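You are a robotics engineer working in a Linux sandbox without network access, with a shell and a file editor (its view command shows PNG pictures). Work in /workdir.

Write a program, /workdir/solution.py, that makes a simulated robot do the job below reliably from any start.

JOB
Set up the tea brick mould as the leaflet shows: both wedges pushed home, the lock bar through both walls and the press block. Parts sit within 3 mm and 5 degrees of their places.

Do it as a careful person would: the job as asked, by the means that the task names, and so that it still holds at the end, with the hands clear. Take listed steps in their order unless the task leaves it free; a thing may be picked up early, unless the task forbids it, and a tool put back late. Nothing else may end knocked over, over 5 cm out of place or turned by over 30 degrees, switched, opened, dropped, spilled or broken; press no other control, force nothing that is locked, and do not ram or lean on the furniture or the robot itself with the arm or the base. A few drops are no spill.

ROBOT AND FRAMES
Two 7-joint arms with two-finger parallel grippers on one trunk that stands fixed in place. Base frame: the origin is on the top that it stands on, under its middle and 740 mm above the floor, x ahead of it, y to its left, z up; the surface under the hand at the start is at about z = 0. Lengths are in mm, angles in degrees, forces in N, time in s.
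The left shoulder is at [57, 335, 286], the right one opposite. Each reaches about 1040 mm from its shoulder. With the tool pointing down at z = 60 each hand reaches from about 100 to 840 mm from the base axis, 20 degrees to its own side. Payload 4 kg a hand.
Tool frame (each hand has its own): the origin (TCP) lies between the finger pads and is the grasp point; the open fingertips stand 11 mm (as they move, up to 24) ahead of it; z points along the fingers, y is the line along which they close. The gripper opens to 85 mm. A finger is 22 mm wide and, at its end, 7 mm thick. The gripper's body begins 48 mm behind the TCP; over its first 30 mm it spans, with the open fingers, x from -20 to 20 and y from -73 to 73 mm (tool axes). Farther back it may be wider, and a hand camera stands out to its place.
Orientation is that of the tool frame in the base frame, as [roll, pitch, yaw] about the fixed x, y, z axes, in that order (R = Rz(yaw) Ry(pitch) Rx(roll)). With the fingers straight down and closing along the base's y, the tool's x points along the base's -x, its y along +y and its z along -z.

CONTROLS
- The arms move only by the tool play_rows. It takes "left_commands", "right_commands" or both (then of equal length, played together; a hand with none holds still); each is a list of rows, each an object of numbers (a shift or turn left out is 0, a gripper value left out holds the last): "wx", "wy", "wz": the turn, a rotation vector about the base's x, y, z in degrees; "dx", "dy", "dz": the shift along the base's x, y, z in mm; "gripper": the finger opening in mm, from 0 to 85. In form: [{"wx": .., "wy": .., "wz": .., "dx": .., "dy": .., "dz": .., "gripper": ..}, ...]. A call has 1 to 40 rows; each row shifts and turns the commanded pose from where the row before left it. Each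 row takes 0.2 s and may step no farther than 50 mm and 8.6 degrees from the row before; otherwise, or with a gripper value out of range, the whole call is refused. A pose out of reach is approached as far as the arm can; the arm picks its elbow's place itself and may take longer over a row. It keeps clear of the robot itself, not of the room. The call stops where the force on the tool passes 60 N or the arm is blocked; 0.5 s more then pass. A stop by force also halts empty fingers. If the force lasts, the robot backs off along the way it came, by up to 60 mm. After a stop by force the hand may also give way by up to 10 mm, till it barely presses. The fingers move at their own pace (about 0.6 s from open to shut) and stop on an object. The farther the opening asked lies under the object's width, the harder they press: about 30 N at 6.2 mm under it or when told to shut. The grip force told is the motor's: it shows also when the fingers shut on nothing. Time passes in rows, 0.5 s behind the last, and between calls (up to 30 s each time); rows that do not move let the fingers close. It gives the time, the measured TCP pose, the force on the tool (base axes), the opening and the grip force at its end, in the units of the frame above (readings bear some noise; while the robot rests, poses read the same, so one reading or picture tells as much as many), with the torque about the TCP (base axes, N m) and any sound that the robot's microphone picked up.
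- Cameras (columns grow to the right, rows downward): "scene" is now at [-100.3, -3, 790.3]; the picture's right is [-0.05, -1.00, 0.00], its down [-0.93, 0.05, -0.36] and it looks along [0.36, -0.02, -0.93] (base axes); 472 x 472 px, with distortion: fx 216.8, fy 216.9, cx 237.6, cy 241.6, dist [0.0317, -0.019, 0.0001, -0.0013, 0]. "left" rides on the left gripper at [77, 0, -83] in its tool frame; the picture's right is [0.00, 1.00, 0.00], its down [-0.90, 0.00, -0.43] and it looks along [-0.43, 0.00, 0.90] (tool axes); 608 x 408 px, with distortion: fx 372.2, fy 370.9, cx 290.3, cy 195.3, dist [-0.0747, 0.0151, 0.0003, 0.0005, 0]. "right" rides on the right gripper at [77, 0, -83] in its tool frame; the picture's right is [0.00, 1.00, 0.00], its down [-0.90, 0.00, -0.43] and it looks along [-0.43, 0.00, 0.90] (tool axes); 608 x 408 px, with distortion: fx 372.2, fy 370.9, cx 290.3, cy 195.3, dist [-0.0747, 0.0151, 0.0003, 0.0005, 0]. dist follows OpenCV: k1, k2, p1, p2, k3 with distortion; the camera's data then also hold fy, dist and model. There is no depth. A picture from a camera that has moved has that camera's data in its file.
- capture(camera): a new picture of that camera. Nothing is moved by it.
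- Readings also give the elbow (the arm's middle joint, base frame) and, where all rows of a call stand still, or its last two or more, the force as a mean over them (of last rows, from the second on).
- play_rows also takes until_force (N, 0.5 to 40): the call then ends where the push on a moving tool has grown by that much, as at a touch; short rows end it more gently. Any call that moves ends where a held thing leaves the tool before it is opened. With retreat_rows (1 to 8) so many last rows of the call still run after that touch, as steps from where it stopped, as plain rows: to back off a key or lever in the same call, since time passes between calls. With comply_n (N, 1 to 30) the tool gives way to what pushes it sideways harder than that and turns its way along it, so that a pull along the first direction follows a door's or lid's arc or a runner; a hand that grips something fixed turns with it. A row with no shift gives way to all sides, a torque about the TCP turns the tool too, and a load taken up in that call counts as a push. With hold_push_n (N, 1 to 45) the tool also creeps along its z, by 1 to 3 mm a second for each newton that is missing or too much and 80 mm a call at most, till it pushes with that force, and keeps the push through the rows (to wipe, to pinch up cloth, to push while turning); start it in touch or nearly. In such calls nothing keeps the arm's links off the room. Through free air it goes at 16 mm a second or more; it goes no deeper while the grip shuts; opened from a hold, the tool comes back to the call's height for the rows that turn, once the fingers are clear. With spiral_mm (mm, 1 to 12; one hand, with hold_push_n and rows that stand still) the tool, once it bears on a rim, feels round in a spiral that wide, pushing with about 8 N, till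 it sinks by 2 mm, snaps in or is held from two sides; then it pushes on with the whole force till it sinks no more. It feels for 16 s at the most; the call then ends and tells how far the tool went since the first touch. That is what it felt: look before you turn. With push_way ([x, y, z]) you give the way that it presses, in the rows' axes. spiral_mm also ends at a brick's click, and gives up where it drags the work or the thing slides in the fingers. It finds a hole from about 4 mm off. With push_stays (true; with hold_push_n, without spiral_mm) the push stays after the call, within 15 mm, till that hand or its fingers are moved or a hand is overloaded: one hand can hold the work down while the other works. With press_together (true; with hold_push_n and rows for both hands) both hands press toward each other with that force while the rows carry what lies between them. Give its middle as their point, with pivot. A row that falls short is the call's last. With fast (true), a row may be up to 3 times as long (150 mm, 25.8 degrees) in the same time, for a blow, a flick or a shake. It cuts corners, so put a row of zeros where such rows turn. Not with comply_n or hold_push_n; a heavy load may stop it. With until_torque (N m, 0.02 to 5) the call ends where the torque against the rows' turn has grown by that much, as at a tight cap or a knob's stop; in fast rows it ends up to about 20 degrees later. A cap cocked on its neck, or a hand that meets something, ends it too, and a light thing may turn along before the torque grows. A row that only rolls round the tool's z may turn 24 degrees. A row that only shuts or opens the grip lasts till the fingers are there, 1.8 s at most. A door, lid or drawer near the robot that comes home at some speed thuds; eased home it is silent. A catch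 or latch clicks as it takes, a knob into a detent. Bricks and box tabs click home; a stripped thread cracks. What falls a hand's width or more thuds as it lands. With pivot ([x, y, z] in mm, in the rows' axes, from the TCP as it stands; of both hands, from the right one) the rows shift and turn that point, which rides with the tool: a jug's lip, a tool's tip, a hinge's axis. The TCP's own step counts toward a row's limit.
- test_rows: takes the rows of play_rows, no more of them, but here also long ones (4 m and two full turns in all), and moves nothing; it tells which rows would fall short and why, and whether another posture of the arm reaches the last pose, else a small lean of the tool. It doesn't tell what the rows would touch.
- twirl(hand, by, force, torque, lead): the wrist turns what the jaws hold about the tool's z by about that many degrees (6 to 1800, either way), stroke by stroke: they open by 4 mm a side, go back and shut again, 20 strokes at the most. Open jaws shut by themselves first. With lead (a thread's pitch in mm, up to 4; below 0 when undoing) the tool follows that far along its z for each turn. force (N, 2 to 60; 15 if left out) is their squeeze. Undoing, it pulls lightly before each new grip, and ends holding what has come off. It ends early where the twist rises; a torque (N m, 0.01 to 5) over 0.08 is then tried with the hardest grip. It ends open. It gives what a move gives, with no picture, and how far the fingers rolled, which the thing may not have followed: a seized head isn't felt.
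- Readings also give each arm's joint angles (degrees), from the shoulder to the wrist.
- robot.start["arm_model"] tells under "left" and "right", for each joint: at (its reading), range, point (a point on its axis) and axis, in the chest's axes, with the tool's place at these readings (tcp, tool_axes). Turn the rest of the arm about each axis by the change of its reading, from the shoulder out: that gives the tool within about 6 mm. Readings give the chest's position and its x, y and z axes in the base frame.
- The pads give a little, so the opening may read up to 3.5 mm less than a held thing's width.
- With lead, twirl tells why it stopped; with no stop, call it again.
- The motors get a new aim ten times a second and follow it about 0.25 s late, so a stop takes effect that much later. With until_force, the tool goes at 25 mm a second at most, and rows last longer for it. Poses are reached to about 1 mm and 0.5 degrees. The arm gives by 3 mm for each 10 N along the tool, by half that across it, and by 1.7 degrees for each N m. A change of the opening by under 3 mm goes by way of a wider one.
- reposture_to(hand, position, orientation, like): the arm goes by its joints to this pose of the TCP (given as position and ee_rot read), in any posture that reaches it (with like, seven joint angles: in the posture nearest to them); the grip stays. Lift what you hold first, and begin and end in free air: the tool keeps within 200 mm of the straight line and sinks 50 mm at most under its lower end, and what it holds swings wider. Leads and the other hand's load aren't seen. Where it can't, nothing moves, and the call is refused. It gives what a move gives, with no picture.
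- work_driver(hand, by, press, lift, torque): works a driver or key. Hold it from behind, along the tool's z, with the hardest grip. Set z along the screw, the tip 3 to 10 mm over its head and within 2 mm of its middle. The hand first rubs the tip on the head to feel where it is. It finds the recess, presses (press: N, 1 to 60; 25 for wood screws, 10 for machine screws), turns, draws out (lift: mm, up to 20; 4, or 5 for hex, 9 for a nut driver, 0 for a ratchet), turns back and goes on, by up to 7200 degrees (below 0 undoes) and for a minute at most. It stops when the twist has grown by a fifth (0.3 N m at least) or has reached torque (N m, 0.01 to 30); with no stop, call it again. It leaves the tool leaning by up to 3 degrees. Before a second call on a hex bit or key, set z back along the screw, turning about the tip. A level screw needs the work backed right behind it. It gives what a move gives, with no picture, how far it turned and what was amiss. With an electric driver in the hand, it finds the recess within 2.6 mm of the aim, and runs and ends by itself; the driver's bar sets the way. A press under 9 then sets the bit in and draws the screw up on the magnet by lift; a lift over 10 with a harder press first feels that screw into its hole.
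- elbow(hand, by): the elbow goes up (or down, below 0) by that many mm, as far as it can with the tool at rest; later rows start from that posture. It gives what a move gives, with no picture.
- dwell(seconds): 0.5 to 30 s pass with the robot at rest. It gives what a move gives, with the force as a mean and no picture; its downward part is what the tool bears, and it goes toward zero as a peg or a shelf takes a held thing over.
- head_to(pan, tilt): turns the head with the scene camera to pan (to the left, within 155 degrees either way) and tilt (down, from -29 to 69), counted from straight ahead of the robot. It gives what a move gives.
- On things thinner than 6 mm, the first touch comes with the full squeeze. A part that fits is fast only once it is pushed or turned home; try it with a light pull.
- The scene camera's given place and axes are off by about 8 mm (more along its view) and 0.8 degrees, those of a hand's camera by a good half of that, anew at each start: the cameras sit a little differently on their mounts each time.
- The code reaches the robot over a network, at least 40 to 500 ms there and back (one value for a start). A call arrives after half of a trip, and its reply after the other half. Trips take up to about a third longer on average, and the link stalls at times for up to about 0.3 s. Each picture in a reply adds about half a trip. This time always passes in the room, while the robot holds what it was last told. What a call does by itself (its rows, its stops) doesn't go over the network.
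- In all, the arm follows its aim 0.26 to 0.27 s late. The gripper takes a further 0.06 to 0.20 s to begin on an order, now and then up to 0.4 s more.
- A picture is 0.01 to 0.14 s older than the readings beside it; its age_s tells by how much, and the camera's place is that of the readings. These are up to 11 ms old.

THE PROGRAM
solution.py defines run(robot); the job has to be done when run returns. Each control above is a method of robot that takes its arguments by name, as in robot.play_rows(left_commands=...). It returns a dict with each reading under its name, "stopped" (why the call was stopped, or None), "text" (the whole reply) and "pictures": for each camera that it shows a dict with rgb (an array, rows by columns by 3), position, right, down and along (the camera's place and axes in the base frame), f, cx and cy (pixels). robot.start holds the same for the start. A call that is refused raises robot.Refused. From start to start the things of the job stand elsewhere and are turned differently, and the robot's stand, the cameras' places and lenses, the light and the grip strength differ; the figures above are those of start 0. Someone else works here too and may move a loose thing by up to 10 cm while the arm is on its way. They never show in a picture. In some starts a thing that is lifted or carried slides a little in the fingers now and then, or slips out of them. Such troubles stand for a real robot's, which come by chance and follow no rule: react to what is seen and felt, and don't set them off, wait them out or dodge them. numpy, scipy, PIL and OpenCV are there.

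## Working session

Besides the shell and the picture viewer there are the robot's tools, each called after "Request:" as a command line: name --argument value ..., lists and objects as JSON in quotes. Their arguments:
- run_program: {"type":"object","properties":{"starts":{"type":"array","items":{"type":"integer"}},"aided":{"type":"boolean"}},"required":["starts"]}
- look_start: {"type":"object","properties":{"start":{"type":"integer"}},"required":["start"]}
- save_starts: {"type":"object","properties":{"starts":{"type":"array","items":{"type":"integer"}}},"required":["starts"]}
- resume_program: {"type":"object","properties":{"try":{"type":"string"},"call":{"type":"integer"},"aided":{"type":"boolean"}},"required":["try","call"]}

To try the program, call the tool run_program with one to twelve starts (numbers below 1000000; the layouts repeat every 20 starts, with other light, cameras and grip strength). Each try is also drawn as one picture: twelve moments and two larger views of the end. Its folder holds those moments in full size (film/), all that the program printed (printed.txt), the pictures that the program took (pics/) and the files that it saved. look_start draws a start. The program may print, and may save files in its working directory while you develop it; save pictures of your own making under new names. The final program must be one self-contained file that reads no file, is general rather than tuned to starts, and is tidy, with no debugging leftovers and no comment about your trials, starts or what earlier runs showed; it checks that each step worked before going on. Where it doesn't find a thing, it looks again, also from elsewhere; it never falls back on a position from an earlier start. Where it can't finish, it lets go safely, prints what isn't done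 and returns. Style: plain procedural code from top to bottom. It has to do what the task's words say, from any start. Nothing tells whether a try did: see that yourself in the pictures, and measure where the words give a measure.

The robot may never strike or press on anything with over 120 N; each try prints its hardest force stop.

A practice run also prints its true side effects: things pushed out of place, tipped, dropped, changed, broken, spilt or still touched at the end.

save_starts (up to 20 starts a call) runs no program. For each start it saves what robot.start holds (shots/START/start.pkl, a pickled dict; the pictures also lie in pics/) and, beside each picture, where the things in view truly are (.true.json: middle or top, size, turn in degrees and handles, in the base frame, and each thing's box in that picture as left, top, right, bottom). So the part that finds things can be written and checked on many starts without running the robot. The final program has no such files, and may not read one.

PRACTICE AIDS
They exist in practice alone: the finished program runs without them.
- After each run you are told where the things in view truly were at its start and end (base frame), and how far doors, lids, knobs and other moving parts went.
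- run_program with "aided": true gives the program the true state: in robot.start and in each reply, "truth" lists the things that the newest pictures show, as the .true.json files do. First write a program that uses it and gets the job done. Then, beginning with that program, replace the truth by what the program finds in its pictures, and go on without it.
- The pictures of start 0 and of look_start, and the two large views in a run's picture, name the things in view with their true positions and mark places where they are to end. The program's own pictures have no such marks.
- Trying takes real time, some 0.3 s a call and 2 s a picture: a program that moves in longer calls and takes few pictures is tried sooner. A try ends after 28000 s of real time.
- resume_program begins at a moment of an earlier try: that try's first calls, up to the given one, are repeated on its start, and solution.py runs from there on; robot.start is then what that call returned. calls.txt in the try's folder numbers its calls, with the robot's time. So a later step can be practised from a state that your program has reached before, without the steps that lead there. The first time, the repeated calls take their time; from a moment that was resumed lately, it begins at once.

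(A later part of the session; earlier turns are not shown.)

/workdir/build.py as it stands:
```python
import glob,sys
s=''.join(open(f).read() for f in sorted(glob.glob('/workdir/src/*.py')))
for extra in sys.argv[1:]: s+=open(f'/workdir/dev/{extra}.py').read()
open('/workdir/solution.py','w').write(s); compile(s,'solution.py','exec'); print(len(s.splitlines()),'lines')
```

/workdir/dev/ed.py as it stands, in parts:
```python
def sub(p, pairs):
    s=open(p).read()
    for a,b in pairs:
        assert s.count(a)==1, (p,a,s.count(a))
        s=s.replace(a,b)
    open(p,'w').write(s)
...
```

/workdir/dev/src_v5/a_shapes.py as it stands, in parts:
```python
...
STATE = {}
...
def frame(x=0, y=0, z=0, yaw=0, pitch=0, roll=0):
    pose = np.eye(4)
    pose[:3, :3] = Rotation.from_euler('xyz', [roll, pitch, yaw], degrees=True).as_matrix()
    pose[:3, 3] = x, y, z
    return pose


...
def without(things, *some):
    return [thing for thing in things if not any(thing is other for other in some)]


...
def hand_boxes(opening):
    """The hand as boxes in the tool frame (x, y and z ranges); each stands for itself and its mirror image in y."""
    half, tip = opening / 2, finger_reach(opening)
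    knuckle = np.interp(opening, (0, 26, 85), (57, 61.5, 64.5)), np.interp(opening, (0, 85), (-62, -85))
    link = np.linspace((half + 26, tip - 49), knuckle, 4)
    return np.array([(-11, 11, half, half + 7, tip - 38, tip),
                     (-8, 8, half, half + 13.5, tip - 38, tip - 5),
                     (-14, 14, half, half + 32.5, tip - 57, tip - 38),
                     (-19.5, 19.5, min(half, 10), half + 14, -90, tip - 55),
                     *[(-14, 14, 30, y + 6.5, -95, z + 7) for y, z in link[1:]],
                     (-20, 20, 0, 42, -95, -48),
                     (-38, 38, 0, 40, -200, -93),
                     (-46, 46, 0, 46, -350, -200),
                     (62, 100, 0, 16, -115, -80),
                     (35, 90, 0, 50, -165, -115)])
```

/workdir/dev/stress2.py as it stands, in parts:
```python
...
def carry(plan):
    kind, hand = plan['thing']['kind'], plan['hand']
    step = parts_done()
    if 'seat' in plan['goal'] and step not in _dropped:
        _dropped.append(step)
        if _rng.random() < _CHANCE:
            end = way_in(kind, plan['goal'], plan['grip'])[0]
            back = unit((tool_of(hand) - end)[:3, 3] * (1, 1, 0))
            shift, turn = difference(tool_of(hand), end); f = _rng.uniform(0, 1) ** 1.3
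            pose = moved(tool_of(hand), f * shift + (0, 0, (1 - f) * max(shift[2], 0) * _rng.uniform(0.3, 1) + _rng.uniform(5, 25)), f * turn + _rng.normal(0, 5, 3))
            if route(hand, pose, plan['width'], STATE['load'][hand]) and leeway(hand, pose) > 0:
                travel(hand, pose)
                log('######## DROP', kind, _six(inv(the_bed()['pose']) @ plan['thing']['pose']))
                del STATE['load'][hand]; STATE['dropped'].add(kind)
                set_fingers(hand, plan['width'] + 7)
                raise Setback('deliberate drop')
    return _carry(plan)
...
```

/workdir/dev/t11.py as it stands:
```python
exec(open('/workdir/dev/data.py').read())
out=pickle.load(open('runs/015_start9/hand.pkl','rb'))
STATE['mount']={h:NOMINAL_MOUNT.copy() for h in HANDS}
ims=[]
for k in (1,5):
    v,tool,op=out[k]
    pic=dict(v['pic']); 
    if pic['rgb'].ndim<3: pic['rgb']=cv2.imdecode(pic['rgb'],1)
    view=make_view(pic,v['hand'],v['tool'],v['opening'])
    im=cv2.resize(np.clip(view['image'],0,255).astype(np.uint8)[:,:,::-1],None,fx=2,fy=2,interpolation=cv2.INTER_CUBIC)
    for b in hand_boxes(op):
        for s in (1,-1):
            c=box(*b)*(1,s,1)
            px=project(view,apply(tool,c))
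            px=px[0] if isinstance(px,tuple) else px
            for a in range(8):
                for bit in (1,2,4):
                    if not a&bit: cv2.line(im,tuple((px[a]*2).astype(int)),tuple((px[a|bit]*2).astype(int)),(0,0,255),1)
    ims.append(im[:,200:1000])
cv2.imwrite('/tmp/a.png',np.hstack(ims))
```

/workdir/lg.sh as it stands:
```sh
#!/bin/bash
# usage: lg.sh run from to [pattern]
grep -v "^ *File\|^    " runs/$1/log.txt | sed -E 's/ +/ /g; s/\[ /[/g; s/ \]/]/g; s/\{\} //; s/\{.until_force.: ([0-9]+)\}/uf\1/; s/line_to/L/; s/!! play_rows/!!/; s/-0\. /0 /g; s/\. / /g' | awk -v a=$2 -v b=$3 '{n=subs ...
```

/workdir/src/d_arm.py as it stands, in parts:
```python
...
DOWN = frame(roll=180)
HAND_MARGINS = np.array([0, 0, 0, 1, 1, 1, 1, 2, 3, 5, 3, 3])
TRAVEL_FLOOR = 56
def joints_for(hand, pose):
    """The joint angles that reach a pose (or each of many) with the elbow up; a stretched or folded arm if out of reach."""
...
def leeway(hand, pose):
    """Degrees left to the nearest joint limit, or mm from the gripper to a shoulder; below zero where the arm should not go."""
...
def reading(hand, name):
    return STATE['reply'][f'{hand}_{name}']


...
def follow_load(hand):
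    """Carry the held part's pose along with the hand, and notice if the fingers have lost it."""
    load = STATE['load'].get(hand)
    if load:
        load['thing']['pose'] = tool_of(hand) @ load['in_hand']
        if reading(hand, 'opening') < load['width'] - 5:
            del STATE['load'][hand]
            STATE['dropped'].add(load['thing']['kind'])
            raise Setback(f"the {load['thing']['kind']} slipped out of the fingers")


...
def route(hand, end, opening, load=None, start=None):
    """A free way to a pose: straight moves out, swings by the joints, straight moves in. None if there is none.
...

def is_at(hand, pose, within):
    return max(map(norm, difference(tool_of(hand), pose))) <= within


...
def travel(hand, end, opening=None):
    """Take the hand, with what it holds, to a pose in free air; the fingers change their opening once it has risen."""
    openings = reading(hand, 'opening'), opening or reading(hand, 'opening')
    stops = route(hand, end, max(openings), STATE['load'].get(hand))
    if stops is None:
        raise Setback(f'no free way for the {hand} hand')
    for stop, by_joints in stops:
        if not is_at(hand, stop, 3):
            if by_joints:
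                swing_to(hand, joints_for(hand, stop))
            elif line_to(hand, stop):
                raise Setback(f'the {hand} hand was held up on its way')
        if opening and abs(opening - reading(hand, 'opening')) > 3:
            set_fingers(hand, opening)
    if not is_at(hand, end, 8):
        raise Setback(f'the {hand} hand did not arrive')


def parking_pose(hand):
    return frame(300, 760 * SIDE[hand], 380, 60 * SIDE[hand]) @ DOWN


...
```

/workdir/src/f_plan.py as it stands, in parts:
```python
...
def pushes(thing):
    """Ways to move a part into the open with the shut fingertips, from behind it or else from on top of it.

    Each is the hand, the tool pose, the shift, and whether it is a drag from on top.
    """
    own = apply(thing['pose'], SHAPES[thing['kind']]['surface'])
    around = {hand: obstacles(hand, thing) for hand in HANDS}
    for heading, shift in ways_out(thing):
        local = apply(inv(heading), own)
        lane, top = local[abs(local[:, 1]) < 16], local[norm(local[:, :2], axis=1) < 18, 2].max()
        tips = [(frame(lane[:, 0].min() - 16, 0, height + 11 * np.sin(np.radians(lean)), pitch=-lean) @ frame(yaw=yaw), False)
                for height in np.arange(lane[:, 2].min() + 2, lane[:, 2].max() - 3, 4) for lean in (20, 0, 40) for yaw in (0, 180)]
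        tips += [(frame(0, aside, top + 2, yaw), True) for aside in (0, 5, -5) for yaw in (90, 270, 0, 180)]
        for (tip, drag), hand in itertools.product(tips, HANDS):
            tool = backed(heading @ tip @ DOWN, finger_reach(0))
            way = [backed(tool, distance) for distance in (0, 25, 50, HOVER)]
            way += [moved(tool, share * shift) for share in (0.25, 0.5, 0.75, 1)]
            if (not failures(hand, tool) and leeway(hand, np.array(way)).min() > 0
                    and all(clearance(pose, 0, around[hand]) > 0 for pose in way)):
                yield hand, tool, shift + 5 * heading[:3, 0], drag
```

View /tmp/a.png

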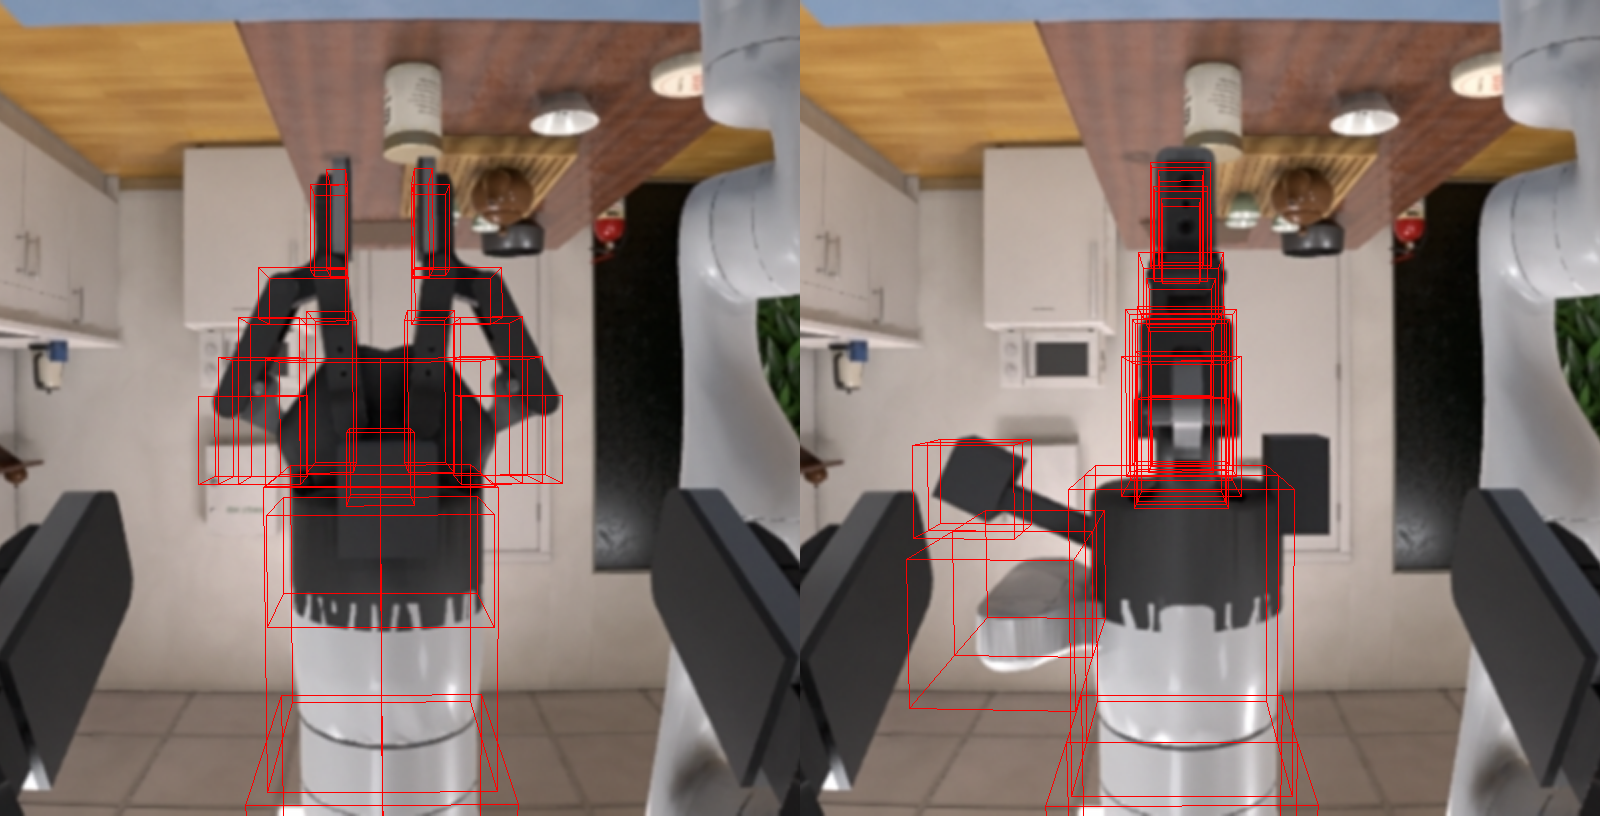

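```bash
cd /workdir && export OMP_NUM_THREADS=1 OPENBLAS_NUM_THREADS=1 && cat > /tmp/e1.py <<'E'
exec(open('dev/ed.py').read())
sub('src/a_shapes.py',[("""                     (62, 100, 0, 16, -115, -80),
""","""                     (-53, -30, 0, 16, -122, -80),
                     (62, 100, 0, 16, -115, -80),
""")])
sub('src/d_arm.py',[("np.array([0, 0, 0, 1, 1, 1, 1, 2, 3, 5, 3, 3])","np.array([0, 0, 0, 1, 1, 1, 1, 2, 3, 5, 3, 3, 3])"),
("""            STATE['dropped'].add(load['thing']['kind'])
            raise""","""            STATE['things'] = without(STATE['things'], load['thing'])
            STATE['dropped'].add(load['thing']['kind'])
            raise"""),
("""def is_at(hand""","""def route_by_hub(hand, end, opening, load):
    \"\"\"A free way to a pose that first leads to a spot high over the middle of the table. None if there is none.\"\"\"
    for y, yaw in itertools.product((0, 300, -300), (0, 90, -90, 180)):
        hub = frame(300, y, 260, yaw) @ DOWN
        if leeway(hand, hub) > 0 and (there := route(hand, hub, opening, load)):
            if onward := route(hand, end, opening, load, hub):
                return there + onward
    return None


def is_at(hand"""),
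("""    openings = reading(hand, 'opening'), opening or reading(hand, 'opening')
    stops = route(hand, end, max(openings), STATE['load'].get(hand))
""","""    widest, load = max(reading(hand, 'opening'), opening or 0), STATE['load'].get(hand)
    stops = route(hand, end, widest, load) or route_by_hub(hand, end, widest, load)
""")])
sub('src/f_plan.py',[("""        tips = [(frame(lane[:, 0].min() - 16, 0, height + 11 * np.sin(np.radians(lean)), pitch=-lean) @ frame(yaw=yaw), False)
                for height in np.arange(lane[:, 2].min() + 2, lane[:, 2].max() - 3, 4) for lean in (20, 0, 40) for yaw in (0, 180)]
""","""        rear = lane[lane[:, 0] < lane[:, 0].min() + 8]
        tips = [(frame(rear[:, 0].min() - 16, 0, height + 11 * np.sin(np.radians(lean)), pitch=-lean) @ frame(yaw=yaw), False)
                for height in np.arange(lane[:, 2].min() + 2, rear[:, 2].max() - 3, 4) for lean in (20, 0, 40) for yaw in (0, 180)]
""")])
for f in ('dev/stress.py','dev/stress2.py'):
    s=open(f).read(); print(f, s.count("STATE['dropped'].add(kind)"))
    s=s.replace("STATE['dropped'].add(kind)","STATE['dropped'].add(kind); STATE['things'] = without(STATE['things'], plan['thing'])"); open(f,'w').write(s)
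E
python /tmp/e1.py; python dev/t11.py; (python dev/t8.py 031_start115:1152 > /tmp/t8.txt 2>&1 &) ; W=250 ./lg.sh 031_start109 255 330 | head -60
```

```text
dev/stress.py 1
dev/stress2.py 1
[255 935s] travel left [356.1 280 415.7 180 -20 0.] dq 1
[257 940s] travel left [300 760 380 180 0 60.] dq 1
[258 949s] travel right [186.1 -30 415.7 180 -20 0.] dq 8
[260 958s] travel right [336.1 -580 415.7 180 -20 0.] dq 12
[262 963s] travel right [356.1 -280 415.7 180 -20 0.] dq 1
[265 980s] L () err [-0.3 -1.1 -0.8 0 -0.2 -0.] F [0.5, -0.5, 0.4] op 85.1
[265 980s] travel right [323.2 -43.5 172.6 180 0 -105.] dq 0
[267 988s] travel right [356.4 -18 172.6 180 0 0.] dq 1
[269 995s] travel right [316.8 4.9 172.6 -180 0 120.] dq 1
[271 998s] L () err [0.3 -0.9 0.9 0 0 0.] F [0.5, -0.2, -0.2] op 85.1
[272 1004s] travel right [300 -760 380 180 0 -60.] dq 2
[274 1012s] L () err [0.2 0.4 -0.5 0.1 0 0.] F [-0.3, -0.5, 0.1] op 85.3
[274 1012s] travel left [356.4 -18 172.6 180 0 0.] dq 1
[276 1019s] travel left [323.2 -43.5 172.6 180 0 -105.] dq 1
[278 1026s] travel left [307.1 -4.8 172.6 180 0 150.] dq 5
[279 1026s] find_anyhow long wall spot [330 -18 39] [303.8 12.1 32.8 -75.9 0 -173.5] 0.78 truth [([308.0, -22.0, 42.0], -174.0, 76), ([326.0, 43.0, 46.0], 6.0, 0)] middle [307.7 -22.5 41.5]
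[279 1026s] look_again 
[279 1026s] next_carry ==== long wall right grip [47 -5.5 35.9 90 0 -160.] roll 0 op 85 cost 9.4 stage [484.7 314.7 64.7 -90 -90 0.]
[280 1058s] L () err [-0.3 -0.2 2.1 0 0 0.] F [0.2, 0.2, 0.2] op 85.3
[281 1066s] travel left [300 760 380 180 0 60.] dq 0
[283 1077s] L () err [-0.8 0.7 0.9 -0.1 0 -0.] F [0.0, -0.2, 0.4] op 85.1
[283 1077s] travel right [232.3 -11.8 117.9 165.1 -19.4 11.5] dq 0
[285 1079s] L (5,) uf6 err [-0.8 0.7 0.4 -0.1 0 -0.] F [0.1, -0.2, 0.3] op 85.1
[286 1082s] L (5,) uf6 err [0.3 1.1 0.1 -0.1 0 -0.] F [-0.5, -0.1, -0.7] op 85.1
[287 1084s] L (5,) uf6 err [0.9 0.8 -0.2 -0.1 0 -0.] F [-0.1, 0.8, -0.5] op 85.1
[288 1086s] set_fingers 0.0 -> 72.0 grip 19.5 F [0.0, 0.1, -0.3]
[289 1088s] L (5,) uf12 err [0.4 0.4 -0.7 0 0.1 0.] F [0.0, -0.2, -1.0] op 72.0
[289 1088s] pick True
[290 1096s] L () err [0 -0.5 -0.8 0 0 0.] F [0.2, 0.4, -0.6] op 72.0
[291 1098s] L () err [-0.3 -0.5 0.9 0 0 0.] F [-0.3, 0.3, -1.3] op 72.0
[292 1098s] !! REFUSED reposture_to {'hand': 'right', 'position': [569.0463077327859, 350.61748307319436, 190.70898733361992], 'orientation': [-179.99999999999986, 70.00174261694711, -179.99999999999986], 'like': [72.21680429520381, 77.49627503945453
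[295 1111s] L () err [-0.4 0.1 -0.6 -0.2 0.1 -0.1] F [0.0, 1.0, -0.7] op 72.0
[295 1111s] travel right [479 350.6 190.7 180 70 180.] dq 2
[296 1111s] check_load 0.70 in_hand [41.4 -35.8 23.9 90 23.6 -179.8]
[297 1116s] L (5,) uf4 err [0.4 -0.2 1.8 -0.2 0.1 -0.1] F [-0.6, -0.6, -1.2] op 72.0
[298 1116s] !! touch [0.2, -1.1, -0.6] []
[298 1119s] L (1,) uf3 err [-0.5 0.2 6.1 -0.1 0 0.] F [0.2, -1.1, -0.6] op 72.0
[299 1120s] set_fingers 78.8 -> 79.8 grip 0.0 F [0.0, -0.4, -0.1]
[300 1124s] L (5,) uf12 err [0.1 0.2 -1 0 0 0.] F [-0.5, -0.4, 0.1] op 79.8
[300 1124s] carry False
[300 1124s] next_carry ==== long wall left grip [35.3 0 63.5 180 50 0.] roll 0 op 31 cost 5.5 stage [485.3 350.2 -0.2 0 0 120.]
[300 1124s] travel SETBACK no free way for the right hand
[300 1124s] pick SETBACK no free way for the right hand
[300 1124s] travel SETBACK no free way for the right hand
[300 1124s] look_again SETBACK no free way for the right hand
[300 1124s] travel SETBACK no free way for the right hand
[300 1124s] look_again SETBACK no free way for the right hand
[300 1124s] travel SETBACK no free way for the right hand
[300 1124s] look_again SETBACK no free way for the right hand
[300 1124s] travel SETBACK no free way for the right hand
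[300 1124s] look_again SETBACK no free way for the right hand
[300 1124s] travel SETBACK no free way for the right hand
[300 1124s] look_again SETBACK no free way for the right hand
[300 1124s] travel SETBACK no free way for the right hand
[300 1124s] real time 1334.3495156764984 cpu 267.566205357 MB 415
```

```bash
cd /workdir && export OMP_NUM_THREADS=1 OPENBLAS_NUM_THREADS=1 && cat > dev/t12.py <<'E'
exec(open('/workdir/dev/data.py').read())
import warnings; warnings.simplefilter('ignore')
def six(T): return np.round(np.r_[T[:3, 3], Rotation.from_matrix(T[:3, :3]).as_euler('xyz', degrees=True)])
D=pickle.load(open(f'/workdir/runs/031_start109/views.pkl','rb')); STATE.update(D['states'][300])
p=STATE['aim']['right']; print(six(p))
STATE['reply']={'right_position':p[:3,3],'right_ee_rot':Rotation.from_matrix(p[:3,:3]).as_euler('xyz',degrees=True),'right_joint angles':joints_for('right',p)}
print(joints_for('right',p), leeway('right',p))
t=time.time(); print(route('right',parking_pose('right'),80), time.time()-t)
t=time.time(); r=route_by_hub('right',parking_pose('right'),80,None); print(r and [(six(a),b) for a,b in r], time.time()-t)
E
python dev/t12.py; cat /tmp/t8.txt
```

```text
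[ 479.  351.  182. -179.   66. -179.]
[78.77 71.94  0.   38.61 70.83 72.15 75.18] 21.990441675079524
None 0.9327082633972168
[(array([ 479.,  351.,  182., -179.,   66., -179.]), False), (array([ 569.,  351.,  182., -179.,   66., -179.]), False), (array([420., 170., 218., 148.,   8.,  88.]), True), (array([300.,   0., 260., 180.,   0.,   0.]), True), (array([300.,   0., 260., 180.,   0.,   0.]), False), (array([300.,   0., 260., 180.,   0.,   0.]), False), (array([ 300., -760.,  380.,  180.,    0.,  -60.]), True), (array([ 300., -760.,  380.,  180.,    0.,  -60.]), False)] 0.5604877471923828
```

```bash
cd /workdir && export OMP_NUM_THREADS=1 OPENBLAS_NUM_THREADS=1 && (python dev/t4.py 0 1 2 3 4 5 6 7 8 9 10 11 12 13 14 15 16 17 18 19 > /tmp/t4.txt 2>&1 &) ; sleep 200; cat /tmp/t8.txt /tmp/t4.txt; W=250 ./lg.sh 031_start115 1150 1175 | head -30
```

```text
031_start115:1152 press block 19s no plan; push 4s ('left', array([ 272., -168.,   80.,  180.,    0.,   -5.]), array([ -2., -25.,   0.]), True) from [ 272. -168.   20.]
031_start115:1152 press block 6s left grip [ 29.  20.  31. -90.   0. 155.] 0 77.8 12.4 [416. 317.  54.  30. -90.   0.]
031_start115:1152 press block 1s right grip [ 11.   0.  57. 180. -50. 180.] 0 29.7 5.6 [ 395.  305.   -0.    0.    0. -150.]
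031_start115:1152 press block 0s left grip [  0.   0.  63. 180.   0. 180.] 0 29.7 -1.1 seat
0 48  pl:r0t0h120/3 lo:r-1t0h159/3 lo:r-1t0h159/3 sh:l-1t0h136/4 sh:r1t10h139/3R-5 we:r1t0h143/3 we:l3t40h150/5>r1t0h143/4 pr:l-0t0h158/3 lo:r2t0h133/3
1 17  pl:r0t0h120/3 lo:l-1t0h159/3 lo:l-1t0h159/3 sh:l-1t0h136/5 sh:r3t10h139/3 we:l1t0h143/4 we:r1t0h143/3 pr:l-1t0h158/3 lo:l2t0h133/4
2 16  pl:r0t0h120/3 lo:r-1t0h159/3 lo:l-1t0h159/3 sh:l-1t0h136/4 sh:r4t25h143/3 we:l1t0h143/4 we:l11t10h139/3 pr:l1t10h158/4 lo:l2t0h133/3
3 19  pl:l0t0h120/3>r3t20h120/3 lo:r1t25h157/3 lo:l5t30h157/5 sh:l3t20h141/4 sh:l4t20h141/5 we:l2t10h143/3 we:l12t25h141/4 pr:r1t20h157/4 lo:l3t10h136/3
4 25  pl:r1t0h120/3 lo:l-1t0h159/3 lo:l-1t0h159/4 sh:r-1t0h136/4 sh:l1t20h121/4>l-1t0h136/4 we:l1t0h143/4 we:l1t0h143/4 pr:l-1t0h158/3 lo:r2t0h133/4
5 12  pl:r0t0h120/3 lo:r-1t0h159/3 lo:l-1t0h159/5 sh:l-1t0h136/4 sh:l-1t0h136/4 we:l1t0h143/4 we:l1t0h146/3 pr:r1t10h158/4 lo:l2t0h133/3
6 18  pl:r0t0h120/3 lo:l-1t0h159/3 lo:l-1t0h159/4 sh:r-1t0h136/4 sh:r1t10h136/3 we:r1t0h143/3 we:l5t50h120/5>l1t0h143/3 pr:l-1t0h158/3 lo:l2t0h133/4
7 25  pl:r3t0h120/4 lo:l-1t0h159/3 lo:r-1t0h159/3 sh:l-1t0h136/4 sh:r-1t0h136/4 we:l1t0h143/3 we:r1t0h143/3 pr:l4t25h180/6 lo:r2t0h150/3
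8 16  pl:r0t0h120/3 lo:l-1t0h159/3 lo:l-1t0h159/4 sh:l-1t0h136/4 sh:r-1t0h136/4 we:l1t0h143/4 we:l2t30h121/4>l1t0h143/4 pr:l-1t0h158/4 lo:l2t0h133/3
[1151 3682s] travel left [275.3 -149.3 136.6 180 0 135.] dq 4
[1152 3682s] find_anyhow press block spot [294 -168 3] [272.3 -190.5 28.7 111.5 0 -179.4] 0.84 truth [([272.0, -162.0, 18.0], 1.0, 112)] middle [272 -161.8 17.4]
[1152 3682s] look_again 
[1152 3682s] next_carry ==== NO PLAN press block[272.3 -190.5 28.7 111.5 0 -179.4]
[1153 3710s] set_fingers 7.0 -> 5.7 grip 0.1 F [-0.7, -0.4, -0.2]
[1154 3717s] travel left [276.9 -113.2 123.9 -180 0 -95.] dq 0
[1155 3718s] set_fingers 0.0 -> 0.0 grip 19.0 F [0.5, 0.2, 0.3]
[1156 3720s] L (5,) uf6 err [1.2 0.4 1.7 0 -0.3 -0.] F [-0.3, 0.5, 0.5] op 0.0
[1157 3723s] L (5,) uf6 err [-0.5 0.8 -2 0 0.2 -0.] F [0.1, 0.0, -0.8] op 0.0
[1158 3724s] L (5,) uf6 err [-0.5 0 -0.4 0 -0.3 -0.] F [-0.2, 0.0, 1.1] op 0.0
[1159 3727s] L (3,) uf7 err [0.1 0 -0.3 0 -0.3 -0.] F [-0.3, -0.2, 0.1] op 0.0
[1160 3729s] L (3,) uf7 err [-0.1 -1 0.5 0 0 0.] F [0.2, 0.1, -0.1] op 0.0
[1161 3733s] L (5,) uf12 err [-0.1 0.3 0.6 0 0 0.] F [-0.6, -0.4, -0.4] op 0.0
[1161 3733s] push_clear done
[1162 3734s] set_fingers 7.0 -> 8.2 grip 0.1 F [0.2, -0.1, -0.1]
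[1163 3738s] L (5,) uf12 err [0 -0.2 0.3 0 0 0.] F [0.5, -0.3, -0.2] op 8.2
[1164 3740s] L () err [-1.1 2 1.2 0 0 0.] F [-0.8, 0.2, 0.7] op 8.2
[1165 3742s] set_fingers 85.0 -> 85.2 grip 0.1 F [-0.4, 0.0, 0.6]
[1166 3748s] travel left [286.1 450 415.7 180 -20 0.] dq 2
[1168 3754s] travel left [286.1 150 415.7 180 -20 0.] dq 1
[1170 3761s] travel left [300 760 380 180 0 60.] dq 0
[1171 3764s] travel right [286.1 -450 415.7 180 -20 0.] dq 1
[1173 3770s] travel right [286.1 -150 415.7 180 -20 0.] dq 1
[1174 3770s] find_mould True [278.4 -21.8 -0.2 0 0 84.4]
[1175 3782s] travel right [300 -760 380 180 0 -60.] dq 0
```

```bash
cd /workdir; cat /tmp/t4.txt; ps aux | grep -c "t4.py"; diff -r dev/src_v5 src
```

```text
0 48  pl:r0t0h120/3 lo:r-1t0h159/3 lo:r-1t0h159/3 sh:l-1t0h136/4 sh:r1t10h139/3R-5 we:r1t0h143/3 we:l3t40h150/5>r1t0h143/4 pr:l-0t0h158/3 lo:r2t0h133/3
1 17  pl:r0t0h120/3 lo:l-1t0h159/3 lo:l-1t0h159/3 sh:l-1t0h136/5 sh:r3t10h139/3 we:l1t0h143/4 we:r1t0h143/3 pr:l-1t0h158/3 lo:l2t0h133/4
2 16  pl:r0t0h120/3 lo:r-1t0h159/3 lo:l-1t0h159/3 sh:l-1t0h136/4 sh:r4t25h143/3 we:l1t0h143/4 we:l11t10h139/3 pr:l1t10h158/4 lo:l2t0h133/3
3 19  pl:l0t0h120/3>r3t20h120/3 lo:r1t25h157/3 lo:l5t30h157/5 sh:l3t20h141/4 sh:l4t20h141/5 we:l2t10h143/3 we:l12t25h141/4 pr:r1t20h157/4 lo:l3t10h136/3
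4 25  pl:r1t0h120/3 lo:l-1t0h159/3 lo:l-1t0h159/4 sh:r-1t0h136/4 sh:l1t20h121/4>l-1t0h136/4 we:l1t0h143/4 we:l1t0h143/4 pr:l-1t0h158/3 lo:r2t0h133/4
5 12  pl:r0t0h120/3 lo:r-1t0h159/3 lo:l-1t0h159/5 sh:l-1t0h136/4 sh:l-1t0h136/4 we:l1t0h143/4 we:l1t0h146/3 pr:r1t10h158/4 lo:l2t0h133/3
6 18  pl:r0t0h120/3 lo:l-1t0h159/3 lo:l-1t0h159/4 sh:r-1t0h136/4 sh:r1t10h136/3 we:r1t0h143/3 we:l5t50h120/5>l1t0h143/3 pr:l-1t0h158/3 lo:l2t0h133/4
7 25  pl:r3t0h120/4 lo:l-1t0h159/3 lo:r-1t0h159/3 sh:l-1t0h136/4 sh:r-1t0h136/4 we:l1t0h143/3 we:r1t0h143/3 pr:l4t25h180/6 lo:r2t0h150/3
8 16  pl:r0t0h120/3 lo:l-1t0h159/3 lo:l-1t0h159/4 sh:l-1t0h136/4 sh:r-1t0h136/4 we:l1t0h143/4 we:l2t30h121/4>l1t0h143/4 pr:l-1t0h158/4 lo:l2t0h133/3
9 15  pl:r0t0h120/3 lo:l-1t0h159/3 lo:l-1t0h159/4 sh:r-1t0h136/4 sh:r-1t0h136/4 we:l1t0h143/3 we:l2t0h143/4 pr:l-1t0h158/4 lo:l2t0h133/5
10 10  pl:r2t0h120/4 lo:r-1t0h159/3 lo:l1t10h159/4 sh:r-1t0h136/4 sh:l2t10h139/4 we:l1t0h143/3 we:r2t10h143/3 pr:l1t0h158/3 lo:l2t0h133/4
11 12  pl:r0t0h120/3 lo:l-1t0h159/3 lo:l-1t0h159/3 sh:l-1t0h136/4 sh:r-1t0h136/5 we:l1t0h143/4 we:l2t10h143/3 pr:l-1t0h158/3 lo:l2t0h133/4
12 18  pl:r0t0h120/3 lo:l-1t0h159/3 lo:l-1t0h159/3 sh:r-1t0h136/4 sh:r1t10h139/4 we:l1t0h143/3 we:l4t0h149/3 pr:l-1t0h158/4 lo:l2t0h133/3
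13 16  pl:r0t0h120/3 lo:l-1t0h159/3 lo:l-1t0h159/4 sh:l-1t0h136/4 sh:l-1t0h136/4 we:l1t0h143/4 we:r1t0h143/3 pr:l-1t0h158/3 lo:l2t0h133/4
14 11  pl:l0t0h120/3 lo:r-1t0h159/3 lo:l-1t0h159/4 sh:l-1t0h136/4 sh:l-1t0h136/5 we:r1t0h143/3 we:r2t0h143/4 pr:l0t0h158/3 lo:r2t0h133/3
15 12  pl:r1t0h120/4 lo:l-1t0h159/3 lo:l-1t0h159/3 sh:r-1t0h136/4 sh:r-1t0h136/4 we:r1t0h143/3 we:r3t20h142/4 pr:l-1t0h158/3 lo:l2t0h136/3R-10
16 12  pl:r0t0h120/3 lo:r-1t0h159/3 lo:l-1t0h159/4 sh:l-1t0h136/4 sh:l-1t0h136/5 we:l1t0h143/3 we:r3t20h142/3 pr:l-0t10h158/5 lo:l2t0h133/3
17 26  pl:r0t0h120/3 lo:l-1t0h159/3 lo:l-1t0h159/4 sh:l-1t0h136/4 sh:l4t10h139/4 we:r1t0h143/3 we:l3t40h120/6>l1t0h143/3 pr:l-1t0h158/3 lo:l2t0h133/3
18 15  pl:r0t0h120/3 lo:l-1t0h159/3 lo:l-1t0h159/3 sh:l-1t0h136/3 sh:r3t10h139/4 we:l1t0h143/4 we:l2t10h143/4 pr:l7t40h155/4 lo:r2t0h133/3
19 15  pl:r4t20h120/4 lo:l-1t0h159/3 lo:l-1t0h159/3 sh:l-0t0h136/4 sh:l1t10h136/4 we:r1t0h143/6 we:r2t0h143/4 pr:l-1t0h158/3 lo:l2t0h133/3
1
diff -r dev/src_v5/a_shapes.py src/a_shapes.py
231a232
>                      (-53, -30, 0, 16, -122, -80),
diff -r dev/src_v5/d_arm.py src/d_arm.py
7c7
< HAND_MARGINS = np.array([0, 0, 0, 1, 1, 1, 1, 2, 3, 5, 3, 3])
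---
> HAND_MARGINS = np.array([0, 0, 0, 1, 1, 1, 1, 2, 3, 5, 3, 3, 3])
123a124
>             STATE['things'] = without(STATE['things'], load['thing'])
183c184
<         for shift in ((90, 0, 0), (70, -70 * np.sign(pose[1, 3]), 0), (-70, 0, 0), (150, 0, 0)):
---
>         for shift in ((90, 0, 0), (70, -70 * np.sign(pose[1, 3]), 0), (-70, 0, 0), (150, 0, 0), (0, 70, 0), (0, -70, 0)):
204a206,215
> def route_by_hub(hand, end, opening, load):
>     """A free way to a pose that first leads to a spot high over the middle of the table. None if there is none."""
>     for y, yaw in itertools.product((0, 300, -300), (0, 90, -90, 180)):
>         hub = frame(300, y, 260, yaw) @ DOWN
>         if leeway(hand, hub) > 0 and (there := route(hand, hub, opening, load)):
>             if onward := route(hand, end, opening, load, hub):
>                 return there + onward
>     return None
> 
> 
228,229c239,240
<     openings = reading(hand, 'opening'), opening or reading(hand, 'opening')
<     stops = route(hand, end, max(openings), STATE['load'].get(hand))
---
>     widest, load = max(reading(hand, 'opening'), opening or 0), STATE['load'].get(hand)
>     stops = route(hand, end, widest, load) or route_by_hub(hand, end, widest, load)
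diff -r dev/src_v5/f_plan.py src/f_plan.py
129c129,130
<             options += [(costs[index], hand, index, number) for index in np.flatnonzero((least > 0) & (lean < most_lean))]
---
>             possible = np.flatnonzero((least > 0) & (lean < most_lean) & (misses < 4))
>             options += [(costs[index], hand, index, number) for index in possible]
180,183c181,185
<     """Whether there is a free way for the part, once lifted, to its goal."""
<     thing, grip = plan['thing'], plan['grip']
<     start, end = raised(taking_pose(thing['pose'], plan), 45), way_in(thing['kind'], plan['goal'], grip)[0]
<     return route(plan['hand'], end, plan['width'], dict(thing=thing, in_hand=inv(grip)), start) is not None
---
>     """Whether there are free ways for the hand to the part, and for the part, once lifted, to its goal."""
>     hand, thing, grip = plan['hand'], plan['thing'], plan['grip']
>     tool, end = taking_pose(thing['pose'], plan), way_in(thing['kind'], plan['goal'], grip)[0]
>     return bool(route(hand, backed(tool, HOVER), plan['opening'], start=parking_pose(hand))
>                 and route(hand, end, plan['width'], dict(thing=thing, in_hand=inv(grip)), raised(tool, 45)))
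212,213c214,216
<         tips = [(frame(lane[:, 0].min() - 16, 0, height + 11 * np.sin(np.radians(lean)), pitch=-lean) @ frame(yaw=yaw), False)
<                 for height in np.arange(lane[:, 2].min() + 2, lane[:, 2].max() - 3, 4) for lean in (20, 0, 40) for yaw in (0, 180)]
---
>         rear = lane[lane[:, 0] < lane[:, 0].min() + 8]
>         tips = [(frame(rear[:, 0].min() - 16, 0, height + 11 * np.sin(np.radians(lean)), pitch=-lean) @ frame(yaw=yaw), False)
>                 for height in np.arange(lane[:, 2].min() + 2, rear[:, 2].max() - 3, 4) for lean in (20, 0, 40) for yaw in (0, 180)]
```

```bash
cd /workdir && cp -r src dev/src_v6 && python build.py debug
```

```text
1789 lines
```

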